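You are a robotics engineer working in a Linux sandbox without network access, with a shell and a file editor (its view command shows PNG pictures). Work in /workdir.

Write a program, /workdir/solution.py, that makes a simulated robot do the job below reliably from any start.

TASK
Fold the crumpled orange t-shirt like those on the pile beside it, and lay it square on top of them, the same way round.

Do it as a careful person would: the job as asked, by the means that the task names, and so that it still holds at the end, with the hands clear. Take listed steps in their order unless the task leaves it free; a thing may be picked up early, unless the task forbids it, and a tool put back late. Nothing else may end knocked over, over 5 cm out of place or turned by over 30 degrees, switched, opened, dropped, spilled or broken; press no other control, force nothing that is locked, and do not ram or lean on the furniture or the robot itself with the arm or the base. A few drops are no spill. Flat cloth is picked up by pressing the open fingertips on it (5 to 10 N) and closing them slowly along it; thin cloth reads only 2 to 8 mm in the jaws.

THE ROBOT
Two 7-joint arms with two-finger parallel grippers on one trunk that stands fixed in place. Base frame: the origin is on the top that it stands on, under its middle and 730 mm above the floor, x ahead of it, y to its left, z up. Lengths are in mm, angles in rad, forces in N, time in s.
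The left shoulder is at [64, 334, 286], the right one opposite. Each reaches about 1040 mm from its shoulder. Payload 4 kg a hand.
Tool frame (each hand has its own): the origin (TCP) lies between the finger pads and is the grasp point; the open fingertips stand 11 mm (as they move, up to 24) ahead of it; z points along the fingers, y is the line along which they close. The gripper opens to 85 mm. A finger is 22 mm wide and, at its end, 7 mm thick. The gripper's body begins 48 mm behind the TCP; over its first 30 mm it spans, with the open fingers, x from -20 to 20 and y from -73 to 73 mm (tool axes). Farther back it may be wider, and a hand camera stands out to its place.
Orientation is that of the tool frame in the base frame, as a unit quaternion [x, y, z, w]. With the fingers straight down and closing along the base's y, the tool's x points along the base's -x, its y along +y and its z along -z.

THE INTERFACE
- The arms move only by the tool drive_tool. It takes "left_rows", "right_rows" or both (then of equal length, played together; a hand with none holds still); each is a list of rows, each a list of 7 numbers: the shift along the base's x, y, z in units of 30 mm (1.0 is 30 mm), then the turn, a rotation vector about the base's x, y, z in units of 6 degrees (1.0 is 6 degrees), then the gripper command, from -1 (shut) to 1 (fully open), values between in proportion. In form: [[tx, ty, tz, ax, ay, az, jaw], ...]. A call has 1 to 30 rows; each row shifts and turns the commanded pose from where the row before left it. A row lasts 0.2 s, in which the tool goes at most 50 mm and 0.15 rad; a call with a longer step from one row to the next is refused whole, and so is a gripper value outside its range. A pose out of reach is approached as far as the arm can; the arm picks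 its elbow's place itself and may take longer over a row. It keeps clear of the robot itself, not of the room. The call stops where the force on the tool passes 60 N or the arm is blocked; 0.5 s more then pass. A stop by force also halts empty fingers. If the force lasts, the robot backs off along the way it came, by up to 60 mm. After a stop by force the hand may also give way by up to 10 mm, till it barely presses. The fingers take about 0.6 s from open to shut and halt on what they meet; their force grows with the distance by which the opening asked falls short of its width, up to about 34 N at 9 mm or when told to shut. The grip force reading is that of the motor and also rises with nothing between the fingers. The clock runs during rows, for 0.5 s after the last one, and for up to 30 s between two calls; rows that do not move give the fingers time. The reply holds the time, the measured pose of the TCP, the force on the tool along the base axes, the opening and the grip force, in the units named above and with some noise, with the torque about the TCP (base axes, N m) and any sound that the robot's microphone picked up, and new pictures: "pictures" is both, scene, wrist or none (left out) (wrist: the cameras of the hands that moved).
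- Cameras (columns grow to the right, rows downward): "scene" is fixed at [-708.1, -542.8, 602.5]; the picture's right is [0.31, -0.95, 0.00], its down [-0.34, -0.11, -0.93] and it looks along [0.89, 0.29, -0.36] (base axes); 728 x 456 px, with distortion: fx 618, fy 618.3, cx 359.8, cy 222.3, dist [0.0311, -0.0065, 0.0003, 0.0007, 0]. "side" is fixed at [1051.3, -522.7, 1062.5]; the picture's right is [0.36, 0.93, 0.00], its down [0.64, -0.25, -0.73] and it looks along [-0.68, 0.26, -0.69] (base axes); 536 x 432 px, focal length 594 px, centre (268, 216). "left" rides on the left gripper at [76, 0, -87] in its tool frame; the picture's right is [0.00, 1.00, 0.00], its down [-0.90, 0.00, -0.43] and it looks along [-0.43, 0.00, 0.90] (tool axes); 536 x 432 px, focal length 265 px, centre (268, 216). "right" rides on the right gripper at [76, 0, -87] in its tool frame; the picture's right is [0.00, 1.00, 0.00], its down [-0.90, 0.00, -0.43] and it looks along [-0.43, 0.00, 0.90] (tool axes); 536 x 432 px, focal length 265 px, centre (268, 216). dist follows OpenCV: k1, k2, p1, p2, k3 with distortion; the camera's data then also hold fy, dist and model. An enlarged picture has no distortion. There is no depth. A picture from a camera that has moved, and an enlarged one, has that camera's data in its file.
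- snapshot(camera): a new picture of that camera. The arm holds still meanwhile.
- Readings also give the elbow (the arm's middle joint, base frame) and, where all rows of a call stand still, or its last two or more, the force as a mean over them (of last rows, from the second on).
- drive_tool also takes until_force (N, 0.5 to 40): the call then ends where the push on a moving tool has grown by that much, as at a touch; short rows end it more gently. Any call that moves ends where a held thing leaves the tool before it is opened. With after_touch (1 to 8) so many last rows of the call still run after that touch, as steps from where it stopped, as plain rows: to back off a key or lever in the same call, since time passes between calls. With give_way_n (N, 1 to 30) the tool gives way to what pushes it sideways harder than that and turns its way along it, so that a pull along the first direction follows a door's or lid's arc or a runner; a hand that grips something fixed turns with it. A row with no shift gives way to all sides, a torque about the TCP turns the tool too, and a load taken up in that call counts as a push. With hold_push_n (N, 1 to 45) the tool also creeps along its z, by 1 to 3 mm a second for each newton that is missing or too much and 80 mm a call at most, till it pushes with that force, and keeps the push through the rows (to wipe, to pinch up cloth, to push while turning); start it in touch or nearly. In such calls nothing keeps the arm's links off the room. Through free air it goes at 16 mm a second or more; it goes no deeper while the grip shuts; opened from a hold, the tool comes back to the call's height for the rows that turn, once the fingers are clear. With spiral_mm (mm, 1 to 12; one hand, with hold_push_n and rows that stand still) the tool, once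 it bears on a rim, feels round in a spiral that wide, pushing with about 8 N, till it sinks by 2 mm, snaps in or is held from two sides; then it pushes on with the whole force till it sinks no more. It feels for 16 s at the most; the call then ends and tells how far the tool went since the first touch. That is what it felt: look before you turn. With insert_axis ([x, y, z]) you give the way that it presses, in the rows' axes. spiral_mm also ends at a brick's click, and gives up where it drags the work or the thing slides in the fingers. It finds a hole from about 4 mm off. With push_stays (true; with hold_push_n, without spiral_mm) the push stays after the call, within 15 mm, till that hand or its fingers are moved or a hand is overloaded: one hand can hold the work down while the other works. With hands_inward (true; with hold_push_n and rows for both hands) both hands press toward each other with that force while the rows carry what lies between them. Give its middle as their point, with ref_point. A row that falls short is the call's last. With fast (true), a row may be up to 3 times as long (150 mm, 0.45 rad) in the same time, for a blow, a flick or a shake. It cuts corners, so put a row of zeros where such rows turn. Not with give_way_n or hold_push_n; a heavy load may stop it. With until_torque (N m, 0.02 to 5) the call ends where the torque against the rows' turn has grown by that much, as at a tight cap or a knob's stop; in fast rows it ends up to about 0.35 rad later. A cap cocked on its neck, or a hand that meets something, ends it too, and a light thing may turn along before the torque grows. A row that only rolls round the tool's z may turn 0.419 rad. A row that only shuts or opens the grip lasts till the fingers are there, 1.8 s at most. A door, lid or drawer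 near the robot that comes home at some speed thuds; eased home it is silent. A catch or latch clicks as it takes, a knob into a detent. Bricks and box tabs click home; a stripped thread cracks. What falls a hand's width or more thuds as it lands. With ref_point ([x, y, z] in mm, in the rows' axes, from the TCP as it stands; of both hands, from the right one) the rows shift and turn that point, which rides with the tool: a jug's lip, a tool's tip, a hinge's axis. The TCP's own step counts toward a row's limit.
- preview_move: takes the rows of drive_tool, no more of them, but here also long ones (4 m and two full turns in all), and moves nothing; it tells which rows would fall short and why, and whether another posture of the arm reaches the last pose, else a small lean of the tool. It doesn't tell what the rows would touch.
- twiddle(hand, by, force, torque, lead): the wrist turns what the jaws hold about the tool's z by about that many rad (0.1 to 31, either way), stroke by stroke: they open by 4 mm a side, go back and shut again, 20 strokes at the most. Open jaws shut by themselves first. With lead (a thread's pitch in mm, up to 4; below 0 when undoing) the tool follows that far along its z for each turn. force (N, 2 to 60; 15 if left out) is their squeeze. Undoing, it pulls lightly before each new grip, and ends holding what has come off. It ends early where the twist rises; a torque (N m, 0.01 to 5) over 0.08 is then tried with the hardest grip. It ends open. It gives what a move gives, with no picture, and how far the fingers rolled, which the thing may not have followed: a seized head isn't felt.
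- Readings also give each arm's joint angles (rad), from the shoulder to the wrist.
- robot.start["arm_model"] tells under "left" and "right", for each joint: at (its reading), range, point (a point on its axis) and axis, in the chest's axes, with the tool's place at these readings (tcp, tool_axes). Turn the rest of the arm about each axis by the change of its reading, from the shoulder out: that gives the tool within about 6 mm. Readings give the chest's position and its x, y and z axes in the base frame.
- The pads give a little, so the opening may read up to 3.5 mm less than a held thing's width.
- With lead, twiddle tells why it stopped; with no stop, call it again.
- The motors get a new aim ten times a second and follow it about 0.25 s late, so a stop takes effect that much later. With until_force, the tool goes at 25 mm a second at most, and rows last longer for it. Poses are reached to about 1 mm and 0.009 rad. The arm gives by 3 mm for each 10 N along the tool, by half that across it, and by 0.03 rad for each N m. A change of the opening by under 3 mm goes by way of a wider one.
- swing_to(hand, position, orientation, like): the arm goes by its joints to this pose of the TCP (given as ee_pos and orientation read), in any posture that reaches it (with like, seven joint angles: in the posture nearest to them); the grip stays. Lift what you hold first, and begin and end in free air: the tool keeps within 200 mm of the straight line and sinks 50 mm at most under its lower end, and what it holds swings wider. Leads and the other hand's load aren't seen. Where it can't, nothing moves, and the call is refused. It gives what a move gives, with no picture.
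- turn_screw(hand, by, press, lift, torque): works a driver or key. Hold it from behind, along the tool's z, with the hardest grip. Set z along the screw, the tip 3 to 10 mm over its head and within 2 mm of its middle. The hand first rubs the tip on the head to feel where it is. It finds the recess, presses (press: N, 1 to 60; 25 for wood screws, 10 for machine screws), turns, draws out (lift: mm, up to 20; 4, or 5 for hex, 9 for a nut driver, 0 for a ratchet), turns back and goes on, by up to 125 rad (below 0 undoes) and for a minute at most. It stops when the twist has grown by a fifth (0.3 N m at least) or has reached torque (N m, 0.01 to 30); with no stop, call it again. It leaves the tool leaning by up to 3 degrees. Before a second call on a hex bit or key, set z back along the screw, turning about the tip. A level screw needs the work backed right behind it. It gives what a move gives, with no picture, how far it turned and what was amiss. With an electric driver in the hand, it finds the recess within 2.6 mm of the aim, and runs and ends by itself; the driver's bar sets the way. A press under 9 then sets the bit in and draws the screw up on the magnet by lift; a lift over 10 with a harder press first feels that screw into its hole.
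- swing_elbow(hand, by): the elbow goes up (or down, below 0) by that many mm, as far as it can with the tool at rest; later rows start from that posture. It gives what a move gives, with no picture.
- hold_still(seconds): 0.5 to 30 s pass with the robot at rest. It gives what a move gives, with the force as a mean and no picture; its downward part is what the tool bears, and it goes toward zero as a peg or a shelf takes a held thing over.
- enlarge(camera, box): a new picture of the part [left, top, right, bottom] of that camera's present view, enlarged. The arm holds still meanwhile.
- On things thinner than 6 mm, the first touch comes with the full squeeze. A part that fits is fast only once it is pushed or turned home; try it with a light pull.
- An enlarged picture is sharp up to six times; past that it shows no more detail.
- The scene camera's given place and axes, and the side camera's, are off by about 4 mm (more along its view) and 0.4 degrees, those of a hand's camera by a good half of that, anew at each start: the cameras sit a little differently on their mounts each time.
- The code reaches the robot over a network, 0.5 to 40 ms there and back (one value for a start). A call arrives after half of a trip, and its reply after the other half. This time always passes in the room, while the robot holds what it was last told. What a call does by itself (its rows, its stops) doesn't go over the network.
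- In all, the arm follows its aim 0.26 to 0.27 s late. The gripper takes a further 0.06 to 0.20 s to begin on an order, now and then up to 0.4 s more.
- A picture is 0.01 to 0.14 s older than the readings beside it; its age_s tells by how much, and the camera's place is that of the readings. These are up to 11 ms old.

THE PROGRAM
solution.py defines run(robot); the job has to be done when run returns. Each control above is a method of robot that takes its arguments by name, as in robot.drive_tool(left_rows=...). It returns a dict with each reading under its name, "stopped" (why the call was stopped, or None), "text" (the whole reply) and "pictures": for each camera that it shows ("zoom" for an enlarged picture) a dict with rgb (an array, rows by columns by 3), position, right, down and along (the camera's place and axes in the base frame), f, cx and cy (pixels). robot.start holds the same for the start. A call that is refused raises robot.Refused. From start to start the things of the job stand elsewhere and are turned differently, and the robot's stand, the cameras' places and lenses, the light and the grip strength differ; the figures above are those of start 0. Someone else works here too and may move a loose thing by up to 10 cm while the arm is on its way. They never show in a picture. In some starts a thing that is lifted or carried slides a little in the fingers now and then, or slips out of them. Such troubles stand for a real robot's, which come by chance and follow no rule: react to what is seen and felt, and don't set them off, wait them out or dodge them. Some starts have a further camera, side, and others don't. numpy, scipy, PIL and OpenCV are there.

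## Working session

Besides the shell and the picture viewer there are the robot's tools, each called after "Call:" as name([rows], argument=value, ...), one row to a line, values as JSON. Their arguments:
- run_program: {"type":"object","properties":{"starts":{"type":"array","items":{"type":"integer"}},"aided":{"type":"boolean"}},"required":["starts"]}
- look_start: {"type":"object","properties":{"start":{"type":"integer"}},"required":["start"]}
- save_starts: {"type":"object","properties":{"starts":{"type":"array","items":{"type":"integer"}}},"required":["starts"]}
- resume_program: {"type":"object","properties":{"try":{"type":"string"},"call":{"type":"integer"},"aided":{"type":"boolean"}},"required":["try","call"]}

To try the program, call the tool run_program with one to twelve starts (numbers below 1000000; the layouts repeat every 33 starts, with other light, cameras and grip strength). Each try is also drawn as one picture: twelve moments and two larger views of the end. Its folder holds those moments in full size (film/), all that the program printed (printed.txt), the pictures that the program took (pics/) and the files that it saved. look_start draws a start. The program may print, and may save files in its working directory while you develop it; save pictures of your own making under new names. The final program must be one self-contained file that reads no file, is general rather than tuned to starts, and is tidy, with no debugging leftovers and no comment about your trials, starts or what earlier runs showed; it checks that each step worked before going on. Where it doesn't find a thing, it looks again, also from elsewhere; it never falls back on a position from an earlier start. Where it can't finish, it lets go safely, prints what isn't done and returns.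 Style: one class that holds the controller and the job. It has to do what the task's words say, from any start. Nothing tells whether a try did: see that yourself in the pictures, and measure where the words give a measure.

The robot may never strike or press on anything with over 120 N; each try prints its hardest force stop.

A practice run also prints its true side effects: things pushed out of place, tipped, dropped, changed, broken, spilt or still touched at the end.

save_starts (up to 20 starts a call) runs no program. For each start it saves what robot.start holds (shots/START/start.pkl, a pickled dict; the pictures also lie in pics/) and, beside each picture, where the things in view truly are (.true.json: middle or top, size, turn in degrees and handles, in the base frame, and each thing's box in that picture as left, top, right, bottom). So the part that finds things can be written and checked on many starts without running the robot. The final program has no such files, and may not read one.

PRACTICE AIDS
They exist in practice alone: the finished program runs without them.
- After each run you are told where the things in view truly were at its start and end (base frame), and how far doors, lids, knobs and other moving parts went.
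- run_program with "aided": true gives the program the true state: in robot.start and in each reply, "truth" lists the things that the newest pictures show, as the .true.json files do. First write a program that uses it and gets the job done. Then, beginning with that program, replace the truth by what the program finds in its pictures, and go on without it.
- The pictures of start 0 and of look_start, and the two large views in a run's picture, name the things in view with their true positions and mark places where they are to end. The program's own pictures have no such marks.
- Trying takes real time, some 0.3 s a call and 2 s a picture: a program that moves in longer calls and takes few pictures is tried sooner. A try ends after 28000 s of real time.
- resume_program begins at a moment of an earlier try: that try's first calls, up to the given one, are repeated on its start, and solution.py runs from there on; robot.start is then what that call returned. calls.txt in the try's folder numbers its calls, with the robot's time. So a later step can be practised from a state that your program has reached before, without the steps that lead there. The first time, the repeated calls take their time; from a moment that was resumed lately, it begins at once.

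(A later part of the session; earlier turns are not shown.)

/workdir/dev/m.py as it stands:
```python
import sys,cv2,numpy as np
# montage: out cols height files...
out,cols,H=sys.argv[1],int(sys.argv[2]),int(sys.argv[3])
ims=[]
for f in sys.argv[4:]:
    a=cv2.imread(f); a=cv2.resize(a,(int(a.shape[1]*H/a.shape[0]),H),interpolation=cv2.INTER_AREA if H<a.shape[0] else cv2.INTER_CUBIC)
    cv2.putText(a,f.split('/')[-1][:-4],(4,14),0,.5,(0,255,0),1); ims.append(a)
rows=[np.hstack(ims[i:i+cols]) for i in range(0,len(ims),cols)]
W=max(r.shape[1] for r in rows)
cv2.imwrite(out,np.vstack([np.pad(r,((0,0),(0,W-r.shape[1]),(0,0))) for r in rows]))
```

```bash
cd /workdir; for s in 4 8 12; do echo == $s; cat runs/006_start$s/out.txt | sed 's/  */ /g' | cut -c1-170; done
```

```text
== 4
swing r [ 429. -174. 400.] [0.4 0. 0. ] q [ 0.41 0.21 0.01 1.33 -0. 1.61 0. ] elbow [ 143. -300. 699.] off [ 4. -4. 1.]
 r [ 284. -142. 400.] [ 0.7 -0. -0. ] q [ 0.54 -0.05 -0.14 1.61 -0.01 1.58 0.02] elbow [ 40. -348. 705.] off [-4. -5. -2.]
 r [ 160. -174. 400.] [1. 0. 0.] q [ 0.63 -0.32 -0.22 1.81 -0.07 1.64 0.15] elbow [ -46. -414. 686.] off [-37. 24. -1.]
 r [ 91. -148. 400.] [1.4 0. 0. ] q [ 0.77 -0.34 -0.36 1.8 -0.12 1.66 0.27] elbow [ -38. -432. 682.] off [-76. 24. -5.]
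 r [ 18. -150. 400.] [ 1.8 -0. 0. ] q [ 0.92 -0.38 -0.49 1.79 -0.17 1.68 0.41] elbow [ -30. -459. 674.] off [-119. -4. -13.]
 r [ -49. -180. 400.] [ 2.2 -0. 0. ] q [ 1.07 -0.43 -0.58 1.79 -0.23 1.71 0.56] elbow [ -21. -490. 667.] off [-157. -57. -20.]
 r [ -99. -235. 400.] [ 2.6 -0. 0. ] q [ 1.25 -0.5 -0.63 1.79 -0.29 1.76 0.73] elbow [ -0. -526. 655.] off [-170. -130. -32.]
 r [-179. -197. 400.] [2.63 0. 0. ] q [ 1.01 -0.33 -1.12 1.62 -0.3 1.67 0.49] elbow [ -9. -456. 680.] off [-104. -106. -25.]
 r [-262. -165. 400.] [2.67 0. 0. ] q [ 0.5 -0.4 -1.61 1.41 -0.4 1.7 0.51] elbow [ -85. -422. 672.] off [-103. -114. -33.]
 r [-347. -138. 400.] [ 2.7 -0. 0. ] q [ 0.18 -0.58 -1.8 1.14 -0.58 1.81 0.53] elbow [-169. -388. 635.] off [-105. -116. -49.]
 r [-400. -160. 300.] [2.79 0. 0. ] q [ 0.23 -0.72 -1.87 1.28 -0.68 1.6 0.58] elbow [-209. -410. 599.] off [ -99. -143. -67.]
 r [-300. -250. 80.] [2.92 0. 0. ] q [ 0.46 -0.79 -2.01 2.05 -0.92 0.94 0.96] elbow [-206. -477. 575.] off [ -69. -191. -80.]
 r [-520. -250. 80.] [3. 0. 0.] q [ 0.27 -1.08 -2.12 1.24 -0.9 1.29 0.59] elbow [-296. -447. 482.] off [ -38. -161. -77.]
 r [-550. 0. 80.] [ 2.65 -0.05 0.03] q [-0.26 -1.24 -2.1 0.72 -0.98 1.45 0.38] elbow [-326. -242. 419.] off [-56. -90. -59.]
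 r [-400. 150. 80.] [ 2.33 -0.01 0.01] q [-0.52 -1.22 -2.06 0.83 -0.99 1.47 0.43] elbow [-292. -143. 423.] off [-99. -78. -71.]
 r [-260. 100. 80.] [2.21 0. 0. ] q [-0.41 -1.04 -2.02 1.46 -0.96 1.25 0.72] elbow [-281. -197. 496.] off [-166. -102. -93.]
 r [-260. -100. 80.] [2.52 0. 0. ] q [ 0.06 -0.84 -1.98 1.97 -0.95 1. 0.95] elbow [-254. -363. 561.] off [-139. -159. -87.]
 r [-200. -280. 80.] [ 2.95 0.02 -0. ] q [ 0.59 -0.62 -1.95 2.36 -0.9 0.76 1.08] elbow [-141. -481. 624.] off [ -54. -180. -56.]
 r [-400. -160. 530.] [ 2.79 -0.23 0.09] q [ 0.12 -0.51 -1.8 0.73 -0.73 1.96 0.4 ] elbow [-146. -366. 650.] off [-78. -84. -34.]
 r [-550. -160. 300.] [ 2.87 -0.09 0.02] q [ 0.03 -0.93 -1.94 0.73 -0.92 1.74 0.39] elbow [-281. -354. 531.] off [ -60. -103. -58.]
 r [-500. -40. 620.] [ 2.66 -0.71 0.37] q [ 0. -0.5 -1.77 0.72 -0.95 1.48 0.37] elbow [-147. -341. 655.] off [-89. -72. -30.]
 r [-350. -200. 450.] [ 2.83 -0.01 0. ] q [ 0.32 -0.52 -1.76 1.04 -0.56 1.93 0.51] elbow [-140. -413. 648.] off [ -85. -119. -41.]
 r [-220. -203. 450.] [ 2.72 -0. 0. ] q [ 0.83 -0.29 -1.39 1.38 -0.29 1.8 0.44] elbow [ -18. -431. 685.] off [ -80. -100. -22.]
 r [ -99. -235. 450.] [ 2.6 -0.01 0. ] q [ 1.28 -0.47 -0.59 1.63 -0.28 1.88 0.69] elbow [ 11. -517. 657.] off [-155. -123. -32.]
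 r [ -44. -177. 450.] [ 2.17 -0. 0.01] q [ 1.09 -0.39 -0.54 1.62 -0.21 1.85 0.52] elbow [ -8. -478. 672.] off [-137. -46. -16.]
 r [ 30. -147. 450.] [ 1.73 -0. 0.01] q [ 0.93 -0.34 -0.43 1.63 -0.15 1.82 0.36] elbow [ -21. -449. 684.] off [-101. 3. -5.]
 r [ 109. -152. 450.] [1.3 0. 0.01] q [ 0.77 -0.31 -0.29 1.63 -0.1 1.81 0.24] elbow [ -30. -424. 685.] off [-57. 24. -4.]
 r [248. -93. 450.] [0.9 0. 0. ] q [ 0.64 -0.01 -0.26 1.41 -0.01 1.74 0.01] elbow [ 60. -336. 706.] off [ 5. -1. -1.]
 r [ 429. -129. 450.] [0.5 0.01 0. ] q [ 0.44 0.28 -0.09 1.08 0.02 1.78 -0.02] elbow [ 166. -286. 689.] off [ 8. -9. -3.]
== 8
swing r [ 428. -175. 400.] [ 0.4 0. -0. ] q [ 0.38 0.21 -0.02 1.33 0.01 1.61 0. ] elbow [ 140. -302. 696.] off [ 1. -5. -3.]
 r [ 284. -142. 400.] [ 0.7 0. -0. ] q [ 0.52 -0.04 -0.17 1.6 -0.01 1.58 0.01] elbow [ 46. -346. 708.] off [ 3. -3. 1.]
 r [ 160. -174. 400.] [1. 0. 0.] q [ 0.6 -0.33 -0.23 1.81 -0.08 1.65 0.18] elbow [ -50. -410. 681.] off [-40. 27. -6.]
 r [ 91. -148. 400.] [1.4 0. 0. ] q [ 0.77 -0.34 -0.36 1.8 -0.12 1.66 0.28] elbow [ -44. -434. 680.] off [-83. 22. -7.]
 r [ 18. -150. 400.] [ 1.8 -0. 0. ] q [ 0.91 -0.38 -0.5 1.8 -0.17 1.68 0.41] elbow [ -32. -460. 674.] off [-121. -5. -13.]
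 r [ -49. -180. 400.] [ 2.2 -0. 0. ] q [ 1.06 -0.43 -0.58 1.79 -0.24 1.71 0.56] elbow [ -23. -488. 669.] off [-158. -55. -18.]
 r [ -99. -235. 400.] [ 2.6 -0. 0. ] q [ 1.24 -0.51 -0.63 1.8 -0.29 1.76 0.73] elbow [ -1. -528. 653.] off [-171. -132. -34.]
 r [-179. -197. 400.] [2.63 0. 0. ] q [ 1.02 -0.34 -1.09 1.64 -0.3 1.67 0.51] elbow [ -9. -460. 681.] off [-104. -111. -24.]
 r [-262. -165. 400.] [2.67 0. 0. ] q [ 0.49 -0.39 -1.6 1.42 -0.4 1.69 0.51] elbow [ -85. -418. 674.] off [-102. -110. -30.]
 r [-347. -138. 400.] [ 2.7 -0. 0. ] q [ 0.18 -0.57 -1.79 1.13 -0.57 1.82 0.53] elbow [-165. -382. 639.] off [-101. -111. -45.]
elbow t=21.3 r [-347. -138. 400.] [ 2.7 -0. 0. ] q [-0.32 -0.34 -2.85 1.15 -0.1 1.67 0.14] elbow [ -76. -301. 680.] off [-13. -30. -4.]
 r [-400. -160. 300.] [2.79 0. 0. ] q [-0.07 -0.48 -2.58 1.3 -0.26 1.43 0.25] elbow [-141. -335. 657.] off [-31. -68. -9.]
 r [-300. -250. 80.] [2.92 0. 0. ] q [ 0.26 -0.6 -2.37 2.06 -0.63 0.73 0.69] elbow [-168. -412. 630.] off [ -31. -125. -26.]
 r [-520. -250. 80.] [3. 0. 0.] q [ 0.16 -0.96 -2.44 1.25 -0.62 1.15 0.45] elbow [-280. -400. 523.] off [ -22. -113. -36.]
 r [-550. 0. 80.] [ 2.65 -0.05 0.03] q [-0.33 -1.18 -2.41 0.7 -0.7 1.38 0.29] elbow [-314. -217. 440.] off [-44. -65. -37.]
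 r [-400. 150. 80.] [ 2.33 -0.01 0.01] q [-0.59 -1.14 -2.36 0.84 -0.71 1.36 0.35] elbow [-273. -131. 460.] off [-79. -65. -34.]
 r [-260. 100. 80.] [2.21 0. 0. ] q [-0.53 -0.9 -2.31 1.46 -0.72 1.1 0.57] elbow [-238. -176. 541.] off [-124. -80. -48.]
 r [-260. -100. 80.] [2.52 0. 0. ] q [-0.13 -0.66 -2.33 1.98 -0.69 0.79 0.72] elbow [-202. -311. 616.] off [ -88. -106. -32.]
 r [-200. -280. 80.] [ 2.95 0.02 -0. ] q [ 0.29 -0.44 -2.4 2.37 -0.6 0.53 0.74] elbow [-111. -398. 664.] off [-24. -96. -16.]
 r [-400. -160. 530.] [ 2.79 -0.23 0.09] q [-0.02 -0.4 -2.29 0.74 -0.43 1.87 0.26] elbow [-108. -342. 672.] off [-40. -60. -12.]
 r [-550. -160. 300.] [ 2.87 -0.09 0.02] q [-0.07 -0.83 -2.38 0.72 -0.57 1.64 0.27] elbow [-252. -324. 569.] off [-31. -72. -21.]
 r [-500. -40. 620.] [ 2.66 -0.71 0.37] q [-0.13 -0.39 -2.25 0.73 -0.59 1.36 0.27] elbow [-108. -325. 672.] off [-50. -56. -13.]
 r [-350. -200. 450.] [ 2.83 -0.01 0. ] q [ 0.15 -0.36 -2.27 1.04 -0.29 1.83 0.3 ] elbow [ -91. -369. 676.] off [-35. -76. -13.]
 r [-220. -203. 450.] [ 2.72 -0. 0. ] q [ 0.43 -0.02 -2.19 1.39 -0.02 1.73 0.09] elbow [ 53. -350. 704.] off [ -9. -19. -2.]
 r [ -99. -235. 450.] [ 2.6 -0.01 0. ] q [ 0.4 0.38 -2.56 1.62 0.21 1.81 -0.35] elbow [ 206. -288. 675.] off [ 40. 105. -14.]
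 r [ -44. -177. 450.] [ 2.17 -0. 0.01] q [ 0.24 0.43 -2.47 1.61 0.27 1.85 -0.52] elbow [ 232. -309. 669.] off [103. 123. -19.]
 r [ 30. -147. 450.] [ 1.73 -0. 0.01] q [ 0.04 0.5 -2.44 1.61 0.34 1.9 -0.69] elbow [ 258. -340. 657.] off [178. 111. -32.]
 r [ 109. -152. 450.] [1.3 0. 0.01] q [-0.2 0.58 -2.44 1.62 0.39 1.95 -0.87] elbow [ 279. -388. 641.] off [252. 60. -47.]
 r [248. -93. 450.] [0.9 0. 0. ] q [-0.12 0.63 -2.03 1.38 0.61 2. -0.82] elbow [ 303. -373. 629.] off [247. -37. -78.]
 r [ 429. -129. 450.] [0.5 0.01 0. ] q [-0.17 0.65 -1.6 1.04 0.73 2. -0.59] elbow [ 306. -382. 623.] off [ 149. -105. -69.]
== 12
swing t=7.7 r [ 429. -174. 450.] [0.4 0. 0. ] q [ 0.35 0.22 -0.05 1.15 0.01 1.77 -0.01] elbow [ 147. -302. 696.] off [ 3. -8. -0.]
 r [ 160. -174. 450.] [1. 0. 0.01] q [ 0.62 -0.32 -0.21 1.65 -0.06 1.78 0.16] elbow [ -45. -412. 686.] off [-39. 22. -3.]
 r [ -99. -235. 450.] [ 2.6 -0.01 0. ] q [ 1.22 -0.49 -0.61 1.62 -0.29 1.91 0.74] elbow [ -4. -524. 653.] off [-169. -130. -35.]
swing t=15.3 r [-347. -138. 450.] [ 2.7 -0.02 0.01] q [ 2.65 0.34 -0.08 0.98 0.02 1.8 -0.02] elbow [ -62. -261. 684.] off [6. 9. 1.]
 r [-400. -160. 300.] [2.79 0. 0. ] q [ 2.72 0.45 -0.1 1.31 0.05 1.38 -0.03] elbow [-103. -254. 665.] off [ 7. 14. -1.]
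 r [-300. -250. 80.] [2.92 0. 0. ] q [ 2.49 0.58 -0.59 2.06 0.53 0.65 -0.51] elbow [-116. -188. 641.] off [ 20. 98. -15.]
 r [-520. -250. 80.] [3. 0. 0.] q [ 2.72 0.95 -0.58 1.24 0.53 1.1 -0.35] elbow [-247. -182. 532.] off [ 10. 104. -27.]
 r [-550. 0. 80.] [ 2.65 -0.05 0.03] q [ 2.5 1.15 -0.5 0.74 0.47 1.29 -0.19] elbow [-242. -99. 462.] off [ 28. 53. -15.]
 r [-400. 150. 80.] [ 2.33 -0.01 0.01] q [ 2.28 1.06 -0.15 0.85 0.14 1.23 -0.07] elbow [-176. -46. 490.] off [17. 19. -4.]
 r [-260. 100. 80.] [2.21 0. 0. ] q [ 2.23 0.77 0.02 1.48 -0.02 0.89 0.02] elbow [-114. -96. 589.] off [ 1. -1. 0.]
 r [-260. -100. 80.] [2.52 0. 0. ] q [ 2.49 0.54 -0.04 2. 0.05 0.6 -0.04] elbow [-110. -195. 645.] off [ 5. 9. -3.]
 r [-200. -280. 80.] [ 2.95 0.02 -0. ] q [ 2.81 0.37 -0.18 2.38 0.17 0.42 -0.18] elbow [ -84. -279. 676.] off [ 3. 23. -3.]
 r [-400. -160. 530.] [ 2.79 -0.23 0.09] q [ 2.72 0.34 -0.13 0.74 0.06 1.81 -0.02] elbow [ -67. -270. 682.] off [ 1. 13. -3.]
 r [-550. -160. 300.] [ 2.87 -0.09 0.02] q [ 2.81 0.78 -0.16 0.7 0.12 1.57 -0.05] elbow [-221. -230. 586.] off [ 0. 22. -4.]
 r [-500. -40. 620.] [ 2.66 -0.71 0.37] q [ 2.58 0.33 -0.15 0.74 0.08 1.27 -0.03] elbow [ -54. -256. 682.] off [ 5. 13. -4.]
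 r [-350. -200. 450.] [ 2.83 -0.01 0. ] q [ 2.71 0.3 -0.18 1.04 0.06 1.79 -0.04] elbow [ -49. -275. 691.] off [ 7. 18. 2.]
 r [-220. -203. 450.] [ 2.72 -0. 0. ] q [ 2.54 -0. -0.17 1.4 0. 1.74 0.01] elbow [ 66. -329. 706.] off [ 4. 2. -1.]
 r [ -99. -235. 450.] [ 2.6 -0.01 0. ] q [ 2.54 -0.31 -0.03 1.65 -0.01 1.78 0.03] elbow [ 171. -397. 686.] off [ 5. -4. -3.]
 r [ -44. -177. 450.] [ 2.17 -0. 0.01] q [ 2.4 -0.3 0.14 1.65 0.04 1.79 -0.08] elbow [ 158. -410. 691.] off [29. 22. 2.]
 r [ 30. -147. 450.] [ 1.73 -0. 0.01] q [ 2.24 -0.33 0.3 1.65 0.09 1.8 -0.2 ] elbow [ 149. -430. 688.] off [69. 22. -1.]
 r [ 109. -152. 450.] [1.3 0. 0.01] q [ 2.09 -0.37 0.43 1.66 0.15 1.81 -0.35] elbow [ 141. -454. 680.] off [114. -5. -8.]
 r [248. -93. 450.] [0.9 0. 0. ] q [ 1.96 -0.07 1. 1.44 0.06 1.74 -0.05] elbow [ 76. -350. 702.] off [ 21. -14. -5.]
 r [ 429. -129. 450.] [0.5 0.01 0. ] q [ 1.21 0.4 1.22 1.11 -0.39 1.86 0.37] elbow [ 129. -176. 673.] off [-28. 101. -19.]
```

```bash
cd /workdir; grep -h -B8 -A5 swing_elbow runs/006_start8/log.txt runs/006_start10/log.txt | grep -v TRUTH | cut -c1-200; for s in 10 28 31 32; do echo == $s; cat runs/006_start$s/out.txt | sed 's/  */ /g' | cut -c1-900 | head -12; done
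```

```text
#9 [39 t=17.5] drive_tool n=1 {'fast': True}
     l [453.  82. 262.] [-3.14359265  0.          0.        ] err [ 0.1  0.1 -0.2] 0.1 F[0.4, 0.4, -0.3] w85.4 g0.0 q[ 0.24  0.45 -0.48  1.48  0.22  1.26  2.39]
     r [-259. -162.  399.] [ 2.66085409e+00 -4.36223928e-03 -9.90508461e-04] err [ 2.8  2.6 -1.4] 0.4 F[-0.5, 0.5, 0.3] w85.1 g0.0 q[ 0.49 -0.39 -1.6   1.42 -0.4   1.69  0.51]
#10 [41 t=18.6] drive_tool n=1 {'fast': True}
     l [453.  82. 262.] [-3.14359265  0.          0.        ] err [ 0.1  0.1 -0.2] 0.1 F[0.3, 0.0, 0.5] w85.4 g0.0 q[ 0.24  0.45 -0.48  1.48  0.22  1.26  2.39]
     r [-344. -137.  401.] [ 2.69818366e+00  3.90018822e-03 -8.79140786e-04] err [2.9 1.1 1.3] 0.3 F[-1.1, 0.9, -0.7] w85.1 g0.0 q[ 0.18 -0.57 -1.79  1.13 -0.57  1.82  0.52]
#11 [46 t=21.3] swing_elbow n=0 {}
     l [453.  82. 262.] [-3.14159265  0.          0.        ] err [ 0.2  0.2 -0.1] 0.0 F[0.2, -0.1, 0.5] w85.4 g0.0 q[ 0.24  0.45 -0.48  1.48  0.22  1.26  2.39]
     r [-344. -137.  402.] [ 2.69818366e+00  1.51052472e-03 -2.38966609e-03] err [3.  1.1 2.2] 0.2 F[0.6, 0.4, -0.7] w85.1 g0.0 q[-0.32 -0.34 -2.85  1.15 -0.1   1.67  0.14]
     ! right hand out of reach, approached as far as the arm can: row 1
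#12 [51 t=23.0] drive_tool n=2 {'fast': True}
--
#4 [28 t=14.2] drive_tool n=7 {'fast': True}
     l [442. 130. 299.] [-3.14359265  0.          0.        ] err [ 0.2  0.4 -0.1] 0.0 F[0.2, 0.5, 1.2] w84.9 g0.1 q[ 0.12  0.35 -0.52  1.5   0.18  1.33  2.49]
     r [ -99. -235.  480.] [ 2.60259222 -0.05939054  0.03301322] err [-0.6 -0.3 -0.2] 0.4 F[-0.7, 0.2, 0.3] w85.2 g0.0 q[ 1.22 -0.49 -0.54  1.54 -0.32  1.96  0.76]
#5 [34 t=17.1] drive_tool n=3 {'fast': True}
     l [442. 130. 299.] [-3.14359265  0.          0.        ] err [0.2 0.4 0. ] 0.0 F[-0.4, -0.2, -0.2] w84.9 g0.0 q[ 0.12  0.35 -0.52  1.5   0.18  1.33  2.49]
     r [-346. -138.  482.] [ 2.70599087 -0.06336722  0.02836239] err [ 0.8 -0.5  2.1] 0.4 F[0.7, 0.0, 0.2] w85.2 g0.1 q[ 0.11 -0.53 -1.76  0.89 -0.64  2.    0.48]
#6 [38 t=19.6] swing_elbow n=0 {}
     l [442. 130. 299.] [-3.14359265  0.          0.        ] err [ 0.2  0.3 -0.1] 0.0 F[-0.9, 0.2, 0.4] w84.9 g0.1 q[ 0.12  0.35 -0.52  1.5   0.18  1.33  2.49]
     r [-346. -138.  482.] [ 2.70599087 -0.06336722  0.02836239] err [ 0.9 -0.5  2.1] 0.4 F[0.9, 0.4, -0.4] w85.2 g0.0 q[-0.22 -0.34 -2.64  0.9  -0.19  1.86  0.19]
     ! right hand out of reach, approached as far as the arm can: row 1
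#7 [42 t=21.5] drive_tool n=3 {'fast': True}
== 10
swing r [ 428. -174. 480.] [0.4 0.03 0.01] q [0.4 0.21 0. 1.06 0. 1.83 0. ] elbow [ 144. -304. 698.] off [ 1. -9. 1.]
 r [ 284. -142. 480.] [0.7 0.01 0.01] q [ 0.54 -0.03 -0.15 1.33 -0.01 1.83 0.01] elbow [ 52. -344. 705.] off [ 3. -5. -2.]
 r [ 160. -174. 480.] [1. 0.03 0.05] q [ 0.61 -0.33 -0.19 1.54 -0.08 1.85 0.18] elbow [ -50. -414. 684.] off [-39. 27. -2.]
 r [ -99. -235. 480.] [ 2.6 -0.05 0.03] q [ 1.22 -0.49 -0.54 1.54 -0.33 1.96 0.76] elbow [ -4. -519. 655.] off [-176. -121. -31.]
 r [-347. -138. 480.] [ 2.7 -0.06 0.03] q [ 0.11 -0.53 -1.76 0.89 -0.64 2. 0.48] elbow [-156. -366. 645.] off [-96. -93. -40.]
elbow t=19.6 r [-347. -138. 480.] [ 2.7 -0.06 0.03] q [-0.22 -0.34 -2.64 0.9 -0.19 1.86 0.19] elbow [ -83. -317. 679.] off [-22. -44. -6.]
 r [-400. -160. 300.] [2.79 0. 0. ] q [-0.06 -0.49 -2.56 1.29 -0.26 1.43 0.26] elbow [-142. -335. 656.] off [-31. -68. -9.]
 r [-300. -250. 80.] [2.92 0. 0. ] q [ 0.31 -0.63 -2.31 2.06 -0.7 0.75 0.75] elbow [-175. -424. 620.] off [ -38. -138. -36.]
 r [-520. -250. 80.] [3. 0. 0.] q [ 0.18 -0.97 -2.39 1.25 -0.67 1.16 0.47] elbow [-282. -410. 520.] off [ -24. -124. -39.]
 r [-550. 0. 80.] [ 2.65 -0.05 0.03] q [-0.3 -1.17 -2.36 0.75 -0.74 1.35 0.32] elbow [-316. -232. 444.] off [-46. -80. -34.]
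 r [-400. 150. 80.] [ 2.33 -0.01 0.01] q [-0.56 -1.16 -2.29 0.84 -0.78 1.38 0.37] elbow [-272. -136. 452.] off [-79. -70. -42.]
 r [-260. 100. 80.] [2.21 0. 0. ] q [-0.5 -0.93 -2.25 1.47 -0.77 1.12 0.62] elbow [-248. -180. 534.] off [-134. -85. -55.]
== 28
swing t=7.7 r [ 428. -174. 450.] [0.4 0.01 0. ] q [ 0.37 0.22 -0.04 1.15 0.01 1.77 -0.01] elbow [ 146. -301. 698.] off [ 3. -7. 0.]
{'stopped': None, 'text': 'every row is in reach', 'every row is in reach': '', 'truth': [{'name': 'orange junior crew t-shirt', 'centre': [318.0, -93.0, 26.0], 'corners': [[336.0, -211.0, 3.0], [468.0, -102.0, 8.0], [304.0, 35.0, 6.0], [185.0, -80.0, 30.0]], 'top_z': 80.0, 'own_corners': [[304.0, -35.0, 6.0], [346.0, -68.0, 2.0], [284.0, -97.0, 1.0], [463.0, -113.0, 7.0]], 'lies_open': 0.2, 'neck': [350.0, -138.0, 2.0]}, {'name': 'folded orange t-shirt', 'centre': [403.0, 247.0, 52.0], 'size': [215.0, 244.0, 21.0], 'yaw': 90.0, 'tilt': 0, 'foot_top_z': [41.0, 62.0]}, {'name': 'folded orange t-shirt', 'centre': [403.0, 246.0, 31.0], 'size': [215.0, 244.0, 21.0], 'yaw': 91.0, 'tilt': 0, 'foot_top_z': [19.0, 43.0]}, {'name': 'folded orange t-shirt', 'centre': [400.0, 254.0, 10.0], 'size': [215.0, 244.0, 21.0], 'yaw': 89.0, 'tilt': 0, 'foot_top_z': [-2.0, 22.0]}], 'pictures': {}}
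swing t=13.8 r [ -98. -235. 450.] [ 2.6 -0.01 0.01] q [ 2.49 -0.3 -0.06 1.64 -0.02 1.79 0.05] elbow [ 162. -399. 686.] off [-5. -5. -2.]
swing t=16.1 r [-347. -138. 449.] [ 2.7 -0.01 0.01] q [ 2.65 0.35 -0.09 0.98 0.04 1.8 -0.03] elbow [ -62. -256. 683.] off [ 6. 14. 0.]
 r [-400. -160. 300.] [3.14 0. 0. ] q [ 2.69 0.47 -0.18 1.28 0.09 1.41 0.28] elbow [-109. -243. 663.] off [ 1. 24. -3.]
 r [-300. -250. 80.] [3.14 0. 0. ] q [ 2.56 0.57 -0.5 2.04 0.44 0.64 -0.2 ] elbow [-121. -202. 641.] off [ 15. 84. -14.]
 r [-520. -250. 80.] [3.14 0. 0. ] q [ 2.77 0.93 -0.48 1.25 0.43 1.07 -0.15] elbow [-250. -204. 542.] off [ 7. 82. -17.]
 r [-550. 0. 80.] [ 3.14 -0.05 0.03] q [ 2.51 1.15 -0.49 0.72 0.45 1.3 0.32] elbow [-246. -99. 459.] off [ 24. 53. -19.]
 r [-400. 150. 80.] [ 3.14 -0.01 0.01] q [ 2.29 1.06 -0.14 0.87 0.13 1.21 0.74] elbow [-175. -53. 494.] off [19. 12. 0.]
 r [-260. 100. 80.] [3.14 0. 0. ] q [ 2.22 0.77 0.01 1.51 -0.01 0.87 0.94] elbow [-113. -92. 592.] off [2. 3. 3.]
 r [-260. -100. 80.] [3.14 0. 0. ] q [ 2.54 0.53 0.02 2.02 -0.02 0.59 0.65] elbow [-111. -205. 646.] off [ 4. -0. -2.]
 r [-200. -280. 80.] [ 3.14 0.02 -0. ] q [ 2.99 0.36 0.04 2.39 -0.04 0.4 0.22] elbow [ -89. -301. 678.] off [-2. 1. -2.]
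== 31
swing t=7.8 r [ 429. -174. 450.] [ 0.4 0. -0. ] q [ 0.37 0.22 -0.03 1.15 0.01 1.77 -0. ] elbow [ 146. -300. 697.] off [ 1. -6. 0.]
{'stopped': None, 'text': 'every row is in reach', 'every row is in reach': '', 'truth': [{'name': 'orange junior crew t-shirt', 'centre': [399.0, -123.0, 26.0], 'corners': [[455.0, -229.0, 3.0], [543.0, -82.0, 8.0], [343.0, -8.0, 6.0], [269.0, -156.0, 30.0]], 'top_z': 80.0, 'own_corners': [[366.0, -74.0, 6.0], [417.0, -90.0, 2.0], [368.0, -139.0, 1.0], [542.0, -94.0, 7.0]], 'lies_open': 0.2, 'neck': [444.0, -155.0, 2.0]}, {'name': 'folded orange t-shirt', 'centre': [403.0, 247.0, 52.0], 'size': [215.0, 244.0, 21.0], 'yaw': 90.0, 'tilt': 0, 'foot_top_z': [41.0, 62.0]}, {'name': 'folded orange t-shirt', 'centre': [403.0, 246.0, 31.0], 'size': [215.0, 244.0, 21.0], 'yaw': 91.0, 'tilt': 0, 'foot_top_z': [19.0, 43.0]}, {'name': 'folded orange t-shirt', 'centre': [400.0, 254.0, 10.0], 'size': [215.0, 244.0, 21.0], 'yaw': 89.0, 'tilt': 0, 'foot_top_z': [-2.0, 22.0]}], 'pictures': {}}
swing t=13.8 r [ -99. -235. 450.] [ 2.6 -0.01 0. ] q [ 2.49 -0.3 -0.05 1.64 -0.02 1.79 0.05] elbow [ 158. -400. 688.] off [-8. -6. -0.]
swing t=16.2 r [-347. -138. 450.] [ 2.7 -0.01 0.01] q [ 2.66 0.34 -0.07 0.98 0.03 1.8 -0.02] elbow [ -62. -260. 682.] off [ 5. 11. -1.]
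 r [-400. -160. 300.] [0.79 0. 0. ] q [ 2.97 0.44 0.3 1.32 -0.13 1.39 -1.89] elbow [-121. -293. 666.] off [-11. -26. 0.]
 r [-300. -250. 80.] [0.92 0. 0. ] q [ 2.69 0.52 -0.31 2.08 0.27 0.58 -2.27] elbow [-122. -236. 653.] off [15. 50. -3.]
 r [-520. -250. 80.] [1. 0. 0.] q [ 2.85 0.89 -0.3 1.27 0.28 1.02 -2.18] elbow [-250. -231. 552.] off [ 8. 55. -7.]
 r [-550. 0. 80.] [ 0.65 -0.05 0.03] q [ 2.56 1.1 -0.24 0.78 0.22 1.22 -2.09] elbow [-251. -116. 474.] off [19. 35. -3.]
 r [-400. 150. 80.] [ 0.33 -0.01 0.01] q [ 2.3 1.05 -0.09 0.88 0.08 1.2 -2.04] elbow [-177. -54. 494.] off [16. 12. 1.]
 r [-260. 100. 80.] [0.21 0. 0. ] q [ 2.23 0.77 0.04 1.5 -0.04 0.88 -1.97] elbow [-113. -96. 590.] off [ 1. -0. 2.]
 r [-260. -100. 80.] [0.52 0. 0. ] q [ 2.48 0.54 -0.04 2.01 0.03 0.59 -2.03] elbow [-105. -194. 648.] off [10. 11. -0.]
 r [-200. -280. 80.] [ 0.95 0.02 -0. ] q [ 2.84 0.36 -0.14 2.39 0.13 0.4 -2.13] elbow [ -77. -279. 678.] off [10. 22. -2.]
== 32
swing t=7.9 l [429. 174. 450.] [-0.4 0. -0. ] q [ 0.39 0.22 -0.02 1.15 0. 1.77 0. ] elbow [146. 300. 697.] off [ 2. 6. -0.]
 l [160. 174. 450.] [-1. 0. -0.01] q [ 0.59 -0.31 -0.22 1.64 -0.07 1.79 0.18] elbow [-43. 409. 687.] off [-36. -24. -1.]
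 l [-99. 235. 450.] [-2.6 -0.01 -0. ] q [ 1.21 -0.48 -0.61 1.63 -0.3 1.9 0.73] elbow [ -3. 518. 656.] off [-169. 125. -32.]
swing t=16.3 l [-347. 137. 450.] [-2.7 -0.01 -0.01] q [ 2.65 0.34 -0.07 0.98 0.03 1.8 -0.01] elbow [-61. 258. 681.] off [ 6. -11. -1.]
 l [-400. 160. 300.] [-2.79 0. 0. ] q [ 2.72 0.45 -0.1 1.28 0.04 1.42 -0.03] elbow [-104. 252. 661.] off [ 7. -16. -5.]
 l [-300. 250. 80.] [-2.92 0. 0. ] q [ 2.49 0.58 -0.59 2.06 0.52 0.66 -0.51] elbow [-114. 187. 641.] off [ 22. -100. -15.]
 l [-520. 250. 80.] [-3. 0. 0.] q [ 2.72 0.95 -0.58 1.25 0.53 1.09 -0.35] elbow [-249. 185. 531.] off [ 9. -102. -27.]
 l [-550. 0. 80.] [-2.65 -0.05 -0.03] q [ 2.5 1.16 -0.5 0.7 0.47 1.3 -0.18] elbow [-246. 99. 457.] off [ 24. -53. -20.]
 l [-400. -150. 80.] [-2.33 -0.01 -0.01] q [ 2.28 1.07 -0.15 0.83 0.14 1.24 -0.06] elbow [-177. 45. 487.] off [ 16. -20. -6.]
 l [-260. -100. 80.] [-2.21 0. 0. ] q [ 2.24 0.78 0.04 1.49 -0.04 0.88 0.03] elbow [-115. 95. 586.] off [-0. -0. -3.]
 l [-260. 100. 80.] [-2.52 0. 0. ] q [ 2.49 0.53 -0.03 2. 0.03 0.61 -0.03] elbow [-107. 200. 647.] off [ 8. -5. -1.]
 l [-200. 280. 80.] [-2.95 0.02 0. ] q [ 2.87 0.36 -0.13 2.38 0.13 0.41 -0.15] elbow [-81. 286. 680.] off [ 6. -16. 1.]
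```

```bash
cd /workdir; ls runs/004_start4/pics runs/004_start8/pics | tr '\n' ' '; grep -n TRUTH runs/004_start4/log.txt | cut -c1-330 | tail -8; tail -30 runs/004_start4/printed.txt | cut -c1-330; cat dev/e2.py
```

```text
runs/004_start4/pics: 000_left.json 000_left.png 000_right.json 000_right.png 000_scene.json 000_scene.png 000_side.json 000_side.png 005_right.json 005_right.png 006_left.json 006_left.png 007_left.json 007_left.png 007_right.json 007_right.png 012_right.json 012_right.png 012_scene.json 012_scene.png 013_left.json 013_left.png 014_side.json 014_side.png 015_left.json 015_left.png  runs/004_start8/pics: 000_left.json 000_left.png 000_right.json 000_right.png 000_scene.json 000_scene.png 000_side.json 000_side.png 005_right.json 005_right.png 006_left.json 006_left.png 007_left.json 007_left.png 007_right.json 007_right.png 011_right.json 011_right.png 011_scene.json 011_scene.png 012_left.json 012_left.png 013_side.json 013_side.png 014_left.json 014_left.png variant 0
[  12.2 t=7.8] swing stop=None 
     l: [399.7, 329.6, 450.3] F[0.5, 0.2, 0.5] w85.2 g0.1 q[-0.082, -0.246, -0.052, 1.698, -0.028, 1.253, 0.033] 
     r: [462.5, -343.4, 302.1] F[0.3, -0.1, -0.6] w85.2 g0.0 q[0.86, 0.445, 1.332, 1.628, -0.438, 1.414, -2.623]
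[  27.0 t=15.8] swing stop=None 
     l: [399.8, 329.6, 450.3] F[-0.2, 0.3, -0.3] w85.2 g0.0 q[-0.084, -0.246, -0.052, 1.698, -0.028, 1.255, 0.033] 
     r: [399.6, -100.0, 500.0] F[0.1, -1.0, -0.1] w85.2 g0.1 q[0.276, -0.056, -0.318, 1.386, 0.016, 1.374, -0.075]
[  39.6 t=19.3] move n=14 stop=None 
     l: [416.7, 403.3, 495.5] F[0.2, 0.5, -0.5] w42.7 g0.1 q[1.682, -1.203, 1.59, 1.473, -0.501, 1.595, 1.553] 
     r: [478.2, -114.0, 106.9] F[0.7, 0.2, 0.1] w42.5 g0.0 q[0.316, 0.63, -0.239, 1.7, 0.187, 0.838, -0.661]
[  41.8 t=20.2] move n=2 stop=None 
     l: [416.6, 403.2, 495.4] F[0.5, 0.3, -0.7] w42.7 g0.0 q[1.681, -1.201, 1.59, 1.475, -0.501, 1.595, 1.552] 
     r: [474.5, -114.2, 41.9] F[-0.1, -0.3, 0.0] w42.5 g0.0 q[0.346, 0.738, -0.201, 1.761, 0.216, 0.668, -0.689]
[  79.3 t=21.9] move n=5 stop=stopped in row 3 (right hand): the force on the tool changed by as much as was asked; the commanded pose now lies on the row's line, as far along as the tool got 
     l: [416.7, 403.2, 495.5] F[-0.3, -0.9, 0.1] w42.7 g0.0 q[1.682, -1.203, 1.59, 1.475, -0.501, 1.595, 1.552] 
     r: [475.7, -112.5, 24.6] F[-0.6, 0.1, 2.4] w42.5 g0.0 q[0.354, 0.771, -0.19, 1.766, 0.222, 0.627, -0.695]
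     ! stopped in row 3 (right hand): the force on the tool changed by as much as was asked; the commanded pose now lies on the row's line, as far along as the tool got
[ 157.0 t=24.0] grip stop=None 
     l: [416.6, 403.2, 495.5] F[-0.1, -0.1, 0.1] w42.7 g0.0 q[1.682, -1.203, 1.59, 1.475, -0.501, 1.595, 1.552] 
     r: [476.2, -112.0, 26.4] F[0.1, 0.7, 6.4] w2.8 g40.6 q[0.356, 0.766, -0.188, 1.772, 0.222, 0.62, -0.7]
[ 296.4 t=27.8] move n=14 stop=None 
     l: [416.7, 403.2, 495.4] F[-0.7, 0.4, -0.6] w42.7 g0.1 q[1.682, -1.203, 1.59, 1.475, -0.501, 1.595, 1.552] 
     r: [399.4, -23.0, 826.9] F[0.4, -0.2, -0.3] w2.8 g40.7 q[0.518, -0.237, -0.15, 1.164, -0.054, 0.82, 0.009]
   TRUTH {'centre': [428.0, -9.0, 518.0], 'corners': [[527.0, -31.0, 411.0], [551.0, 30.0, 377.0], [364.0, 62.0, 335.0], [336.0, -57.0, 348.0]], 'top_z': 844.0, 'own_corners': [[421.0, -14.0, 428.0], [465.0, 4.0, 267.0], [422.0, -41.0, 309.0], [412.0, -13.0, 841.0]], 'lies_open': 0.12, 'neck': [509.0, -12.0, 572.0]}
   TRUTH {'centre': [425.0, -11.0, 518.0], 'corners': [[522.0, -32.0, 409.0], [553.0, 20.0, 384.0], [370.0, 62.0, 329.0], [331.0, -65.0, 349.0]], 'top_z': 844.0, 'own_corners': [[415.0, -18.0, 428.0], [462.0, -1.0, 267.0], [414.0, -48.0, 309.0], [412.0, -13.0, 841.0]], 'lies_open': 0.12, 'neck': [506.0, -14.0, 571.0]}
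[ 360.2 t=29.3] move n=3 stop=None 
     l: [568.0, 322.4, 307.5] F[-0.3, 0.2, 0.4] w42.7 g0.1 q[2.442, -1.737, 1.71, 0.764, -0.429, 2.025, 1.581] 
     r: [399.4, -22.6, 826.4] F[0.2, -0.5, 0.5] w2.8 g41.2 q[0.517, -0.237, -0.154, 1.166, -0.052, 0.82, 0.005]
   TRUTH {'centre': [414.0, -14.0, 517.0], 'corners': [[508.0, -22.0, 399.0], [533.0, 27.0, 372.0], [351.0, 56.0, 331.0], [317.0, -81.0, 349.0]], 'top_z': 843.0, 'own_corners': [[394.0, -28.0, 430.0], [449.0, 7.0, 265.0], [392.0, -63.0, 310.0], [412.0, -13.0, 840.0]], 'lies_open': 0.13, 'neck': [494.0, -10.0, 566.0]}
wall 04:53:39
def run(robot):
    d = Dev(robot); t = d.truth(); c = np.array(t['centre'])
    var = {345: 0, 365: 1, 369: 2, 412: 3, 330: 4}.get(int(c[0]), 0); print('variant', var)
    d.swing('left', [400, 330, 450], tool(0, 25), [0, .3, 0, 1.2, 0, 1.2, 0])
    d.swing('right', [400, -100, 500], tool(30, 25), [0, .3, 0, 1.2, 0, 1.2, 0])
    d.snap('right'); d.snap('left')
    tip = np.array(t['own_corners'][3], float)
    if var == 3: tip = np.array(t['corners'][np.argmax([p[1] for p in t['corners']])], float)
    u = (tip - c)[:2]; u /= np.linalg.norm(u); az = np.degrees(np.arctan2(u[1], u[0]))
    g = tip[:2] - u * (15 if var != 1 else 25)
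    jaw = {0: 0.0, 1: 0.2, 2: 0.0, 3: 0.2, 4: -0.2}[var]
    d.move(left=view([420, 500, 560], [400, 0, 400]), right=([*g, 110], tool(az)), jaw=jaw, pictures='wrist')
    if var in (0, 3):
        d.move(right=[*g, 40])
        d.move(right=[*g, 0], step=10, until_force=4)
        d.grip('right', -1, 3, hold_push_n=6)
    elif var == 1:
        d.move(right=[*g, 20])
        d.grip('right', -1, 1, hold_push_n=6)
    else:
        d.move(right=[*g, 21 if var == 2 else 19])
        d.grip('right', -1, 1)
    d.move(right=([400, -20, 830], tool(40, 80)), fast=True, step=(60, 90, 120, 75, 75)[var], turn=.3, rest=2, pictures='both')
    d.truth(); d.snap('left'); d.snap('side'); d.truth()
    d.move(left=view([620, 420, 330], [400, 0, 350]), fast=True, step=100, turn=.3, pictures='wrist')
    d.truth(); print('wall', time.strftime('%H:%M:%S', time.gmtime()))grep: runs/004_start4/log.txt: No such file or directory
```

```bash
cd /workdir; python3 dev/m.py dev/o.png 3 600 runs/004_start4/pics/013_left.png runs/004_start4/pics/015_left.png runs/004_start4/pics/014_side.png runs/004_start4/pics/012_scene.png runs/004_start4/pics/007_right.png  runs/004_start4/pics/005_right.png; cat runs/004_start4/pics/015_left.json
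```

```text
{"position": [619.9, 422.6, 332.7], "right": [-0.8878, 0.4602, -0.0014], "down": [-0.0205, -0.0426, -0.9989], "along": [-0.4598, -0.8868, 0.0472], "f": 265.0, "cx": 268.0, "cy": 216.0, "age_s": 0.042}
```

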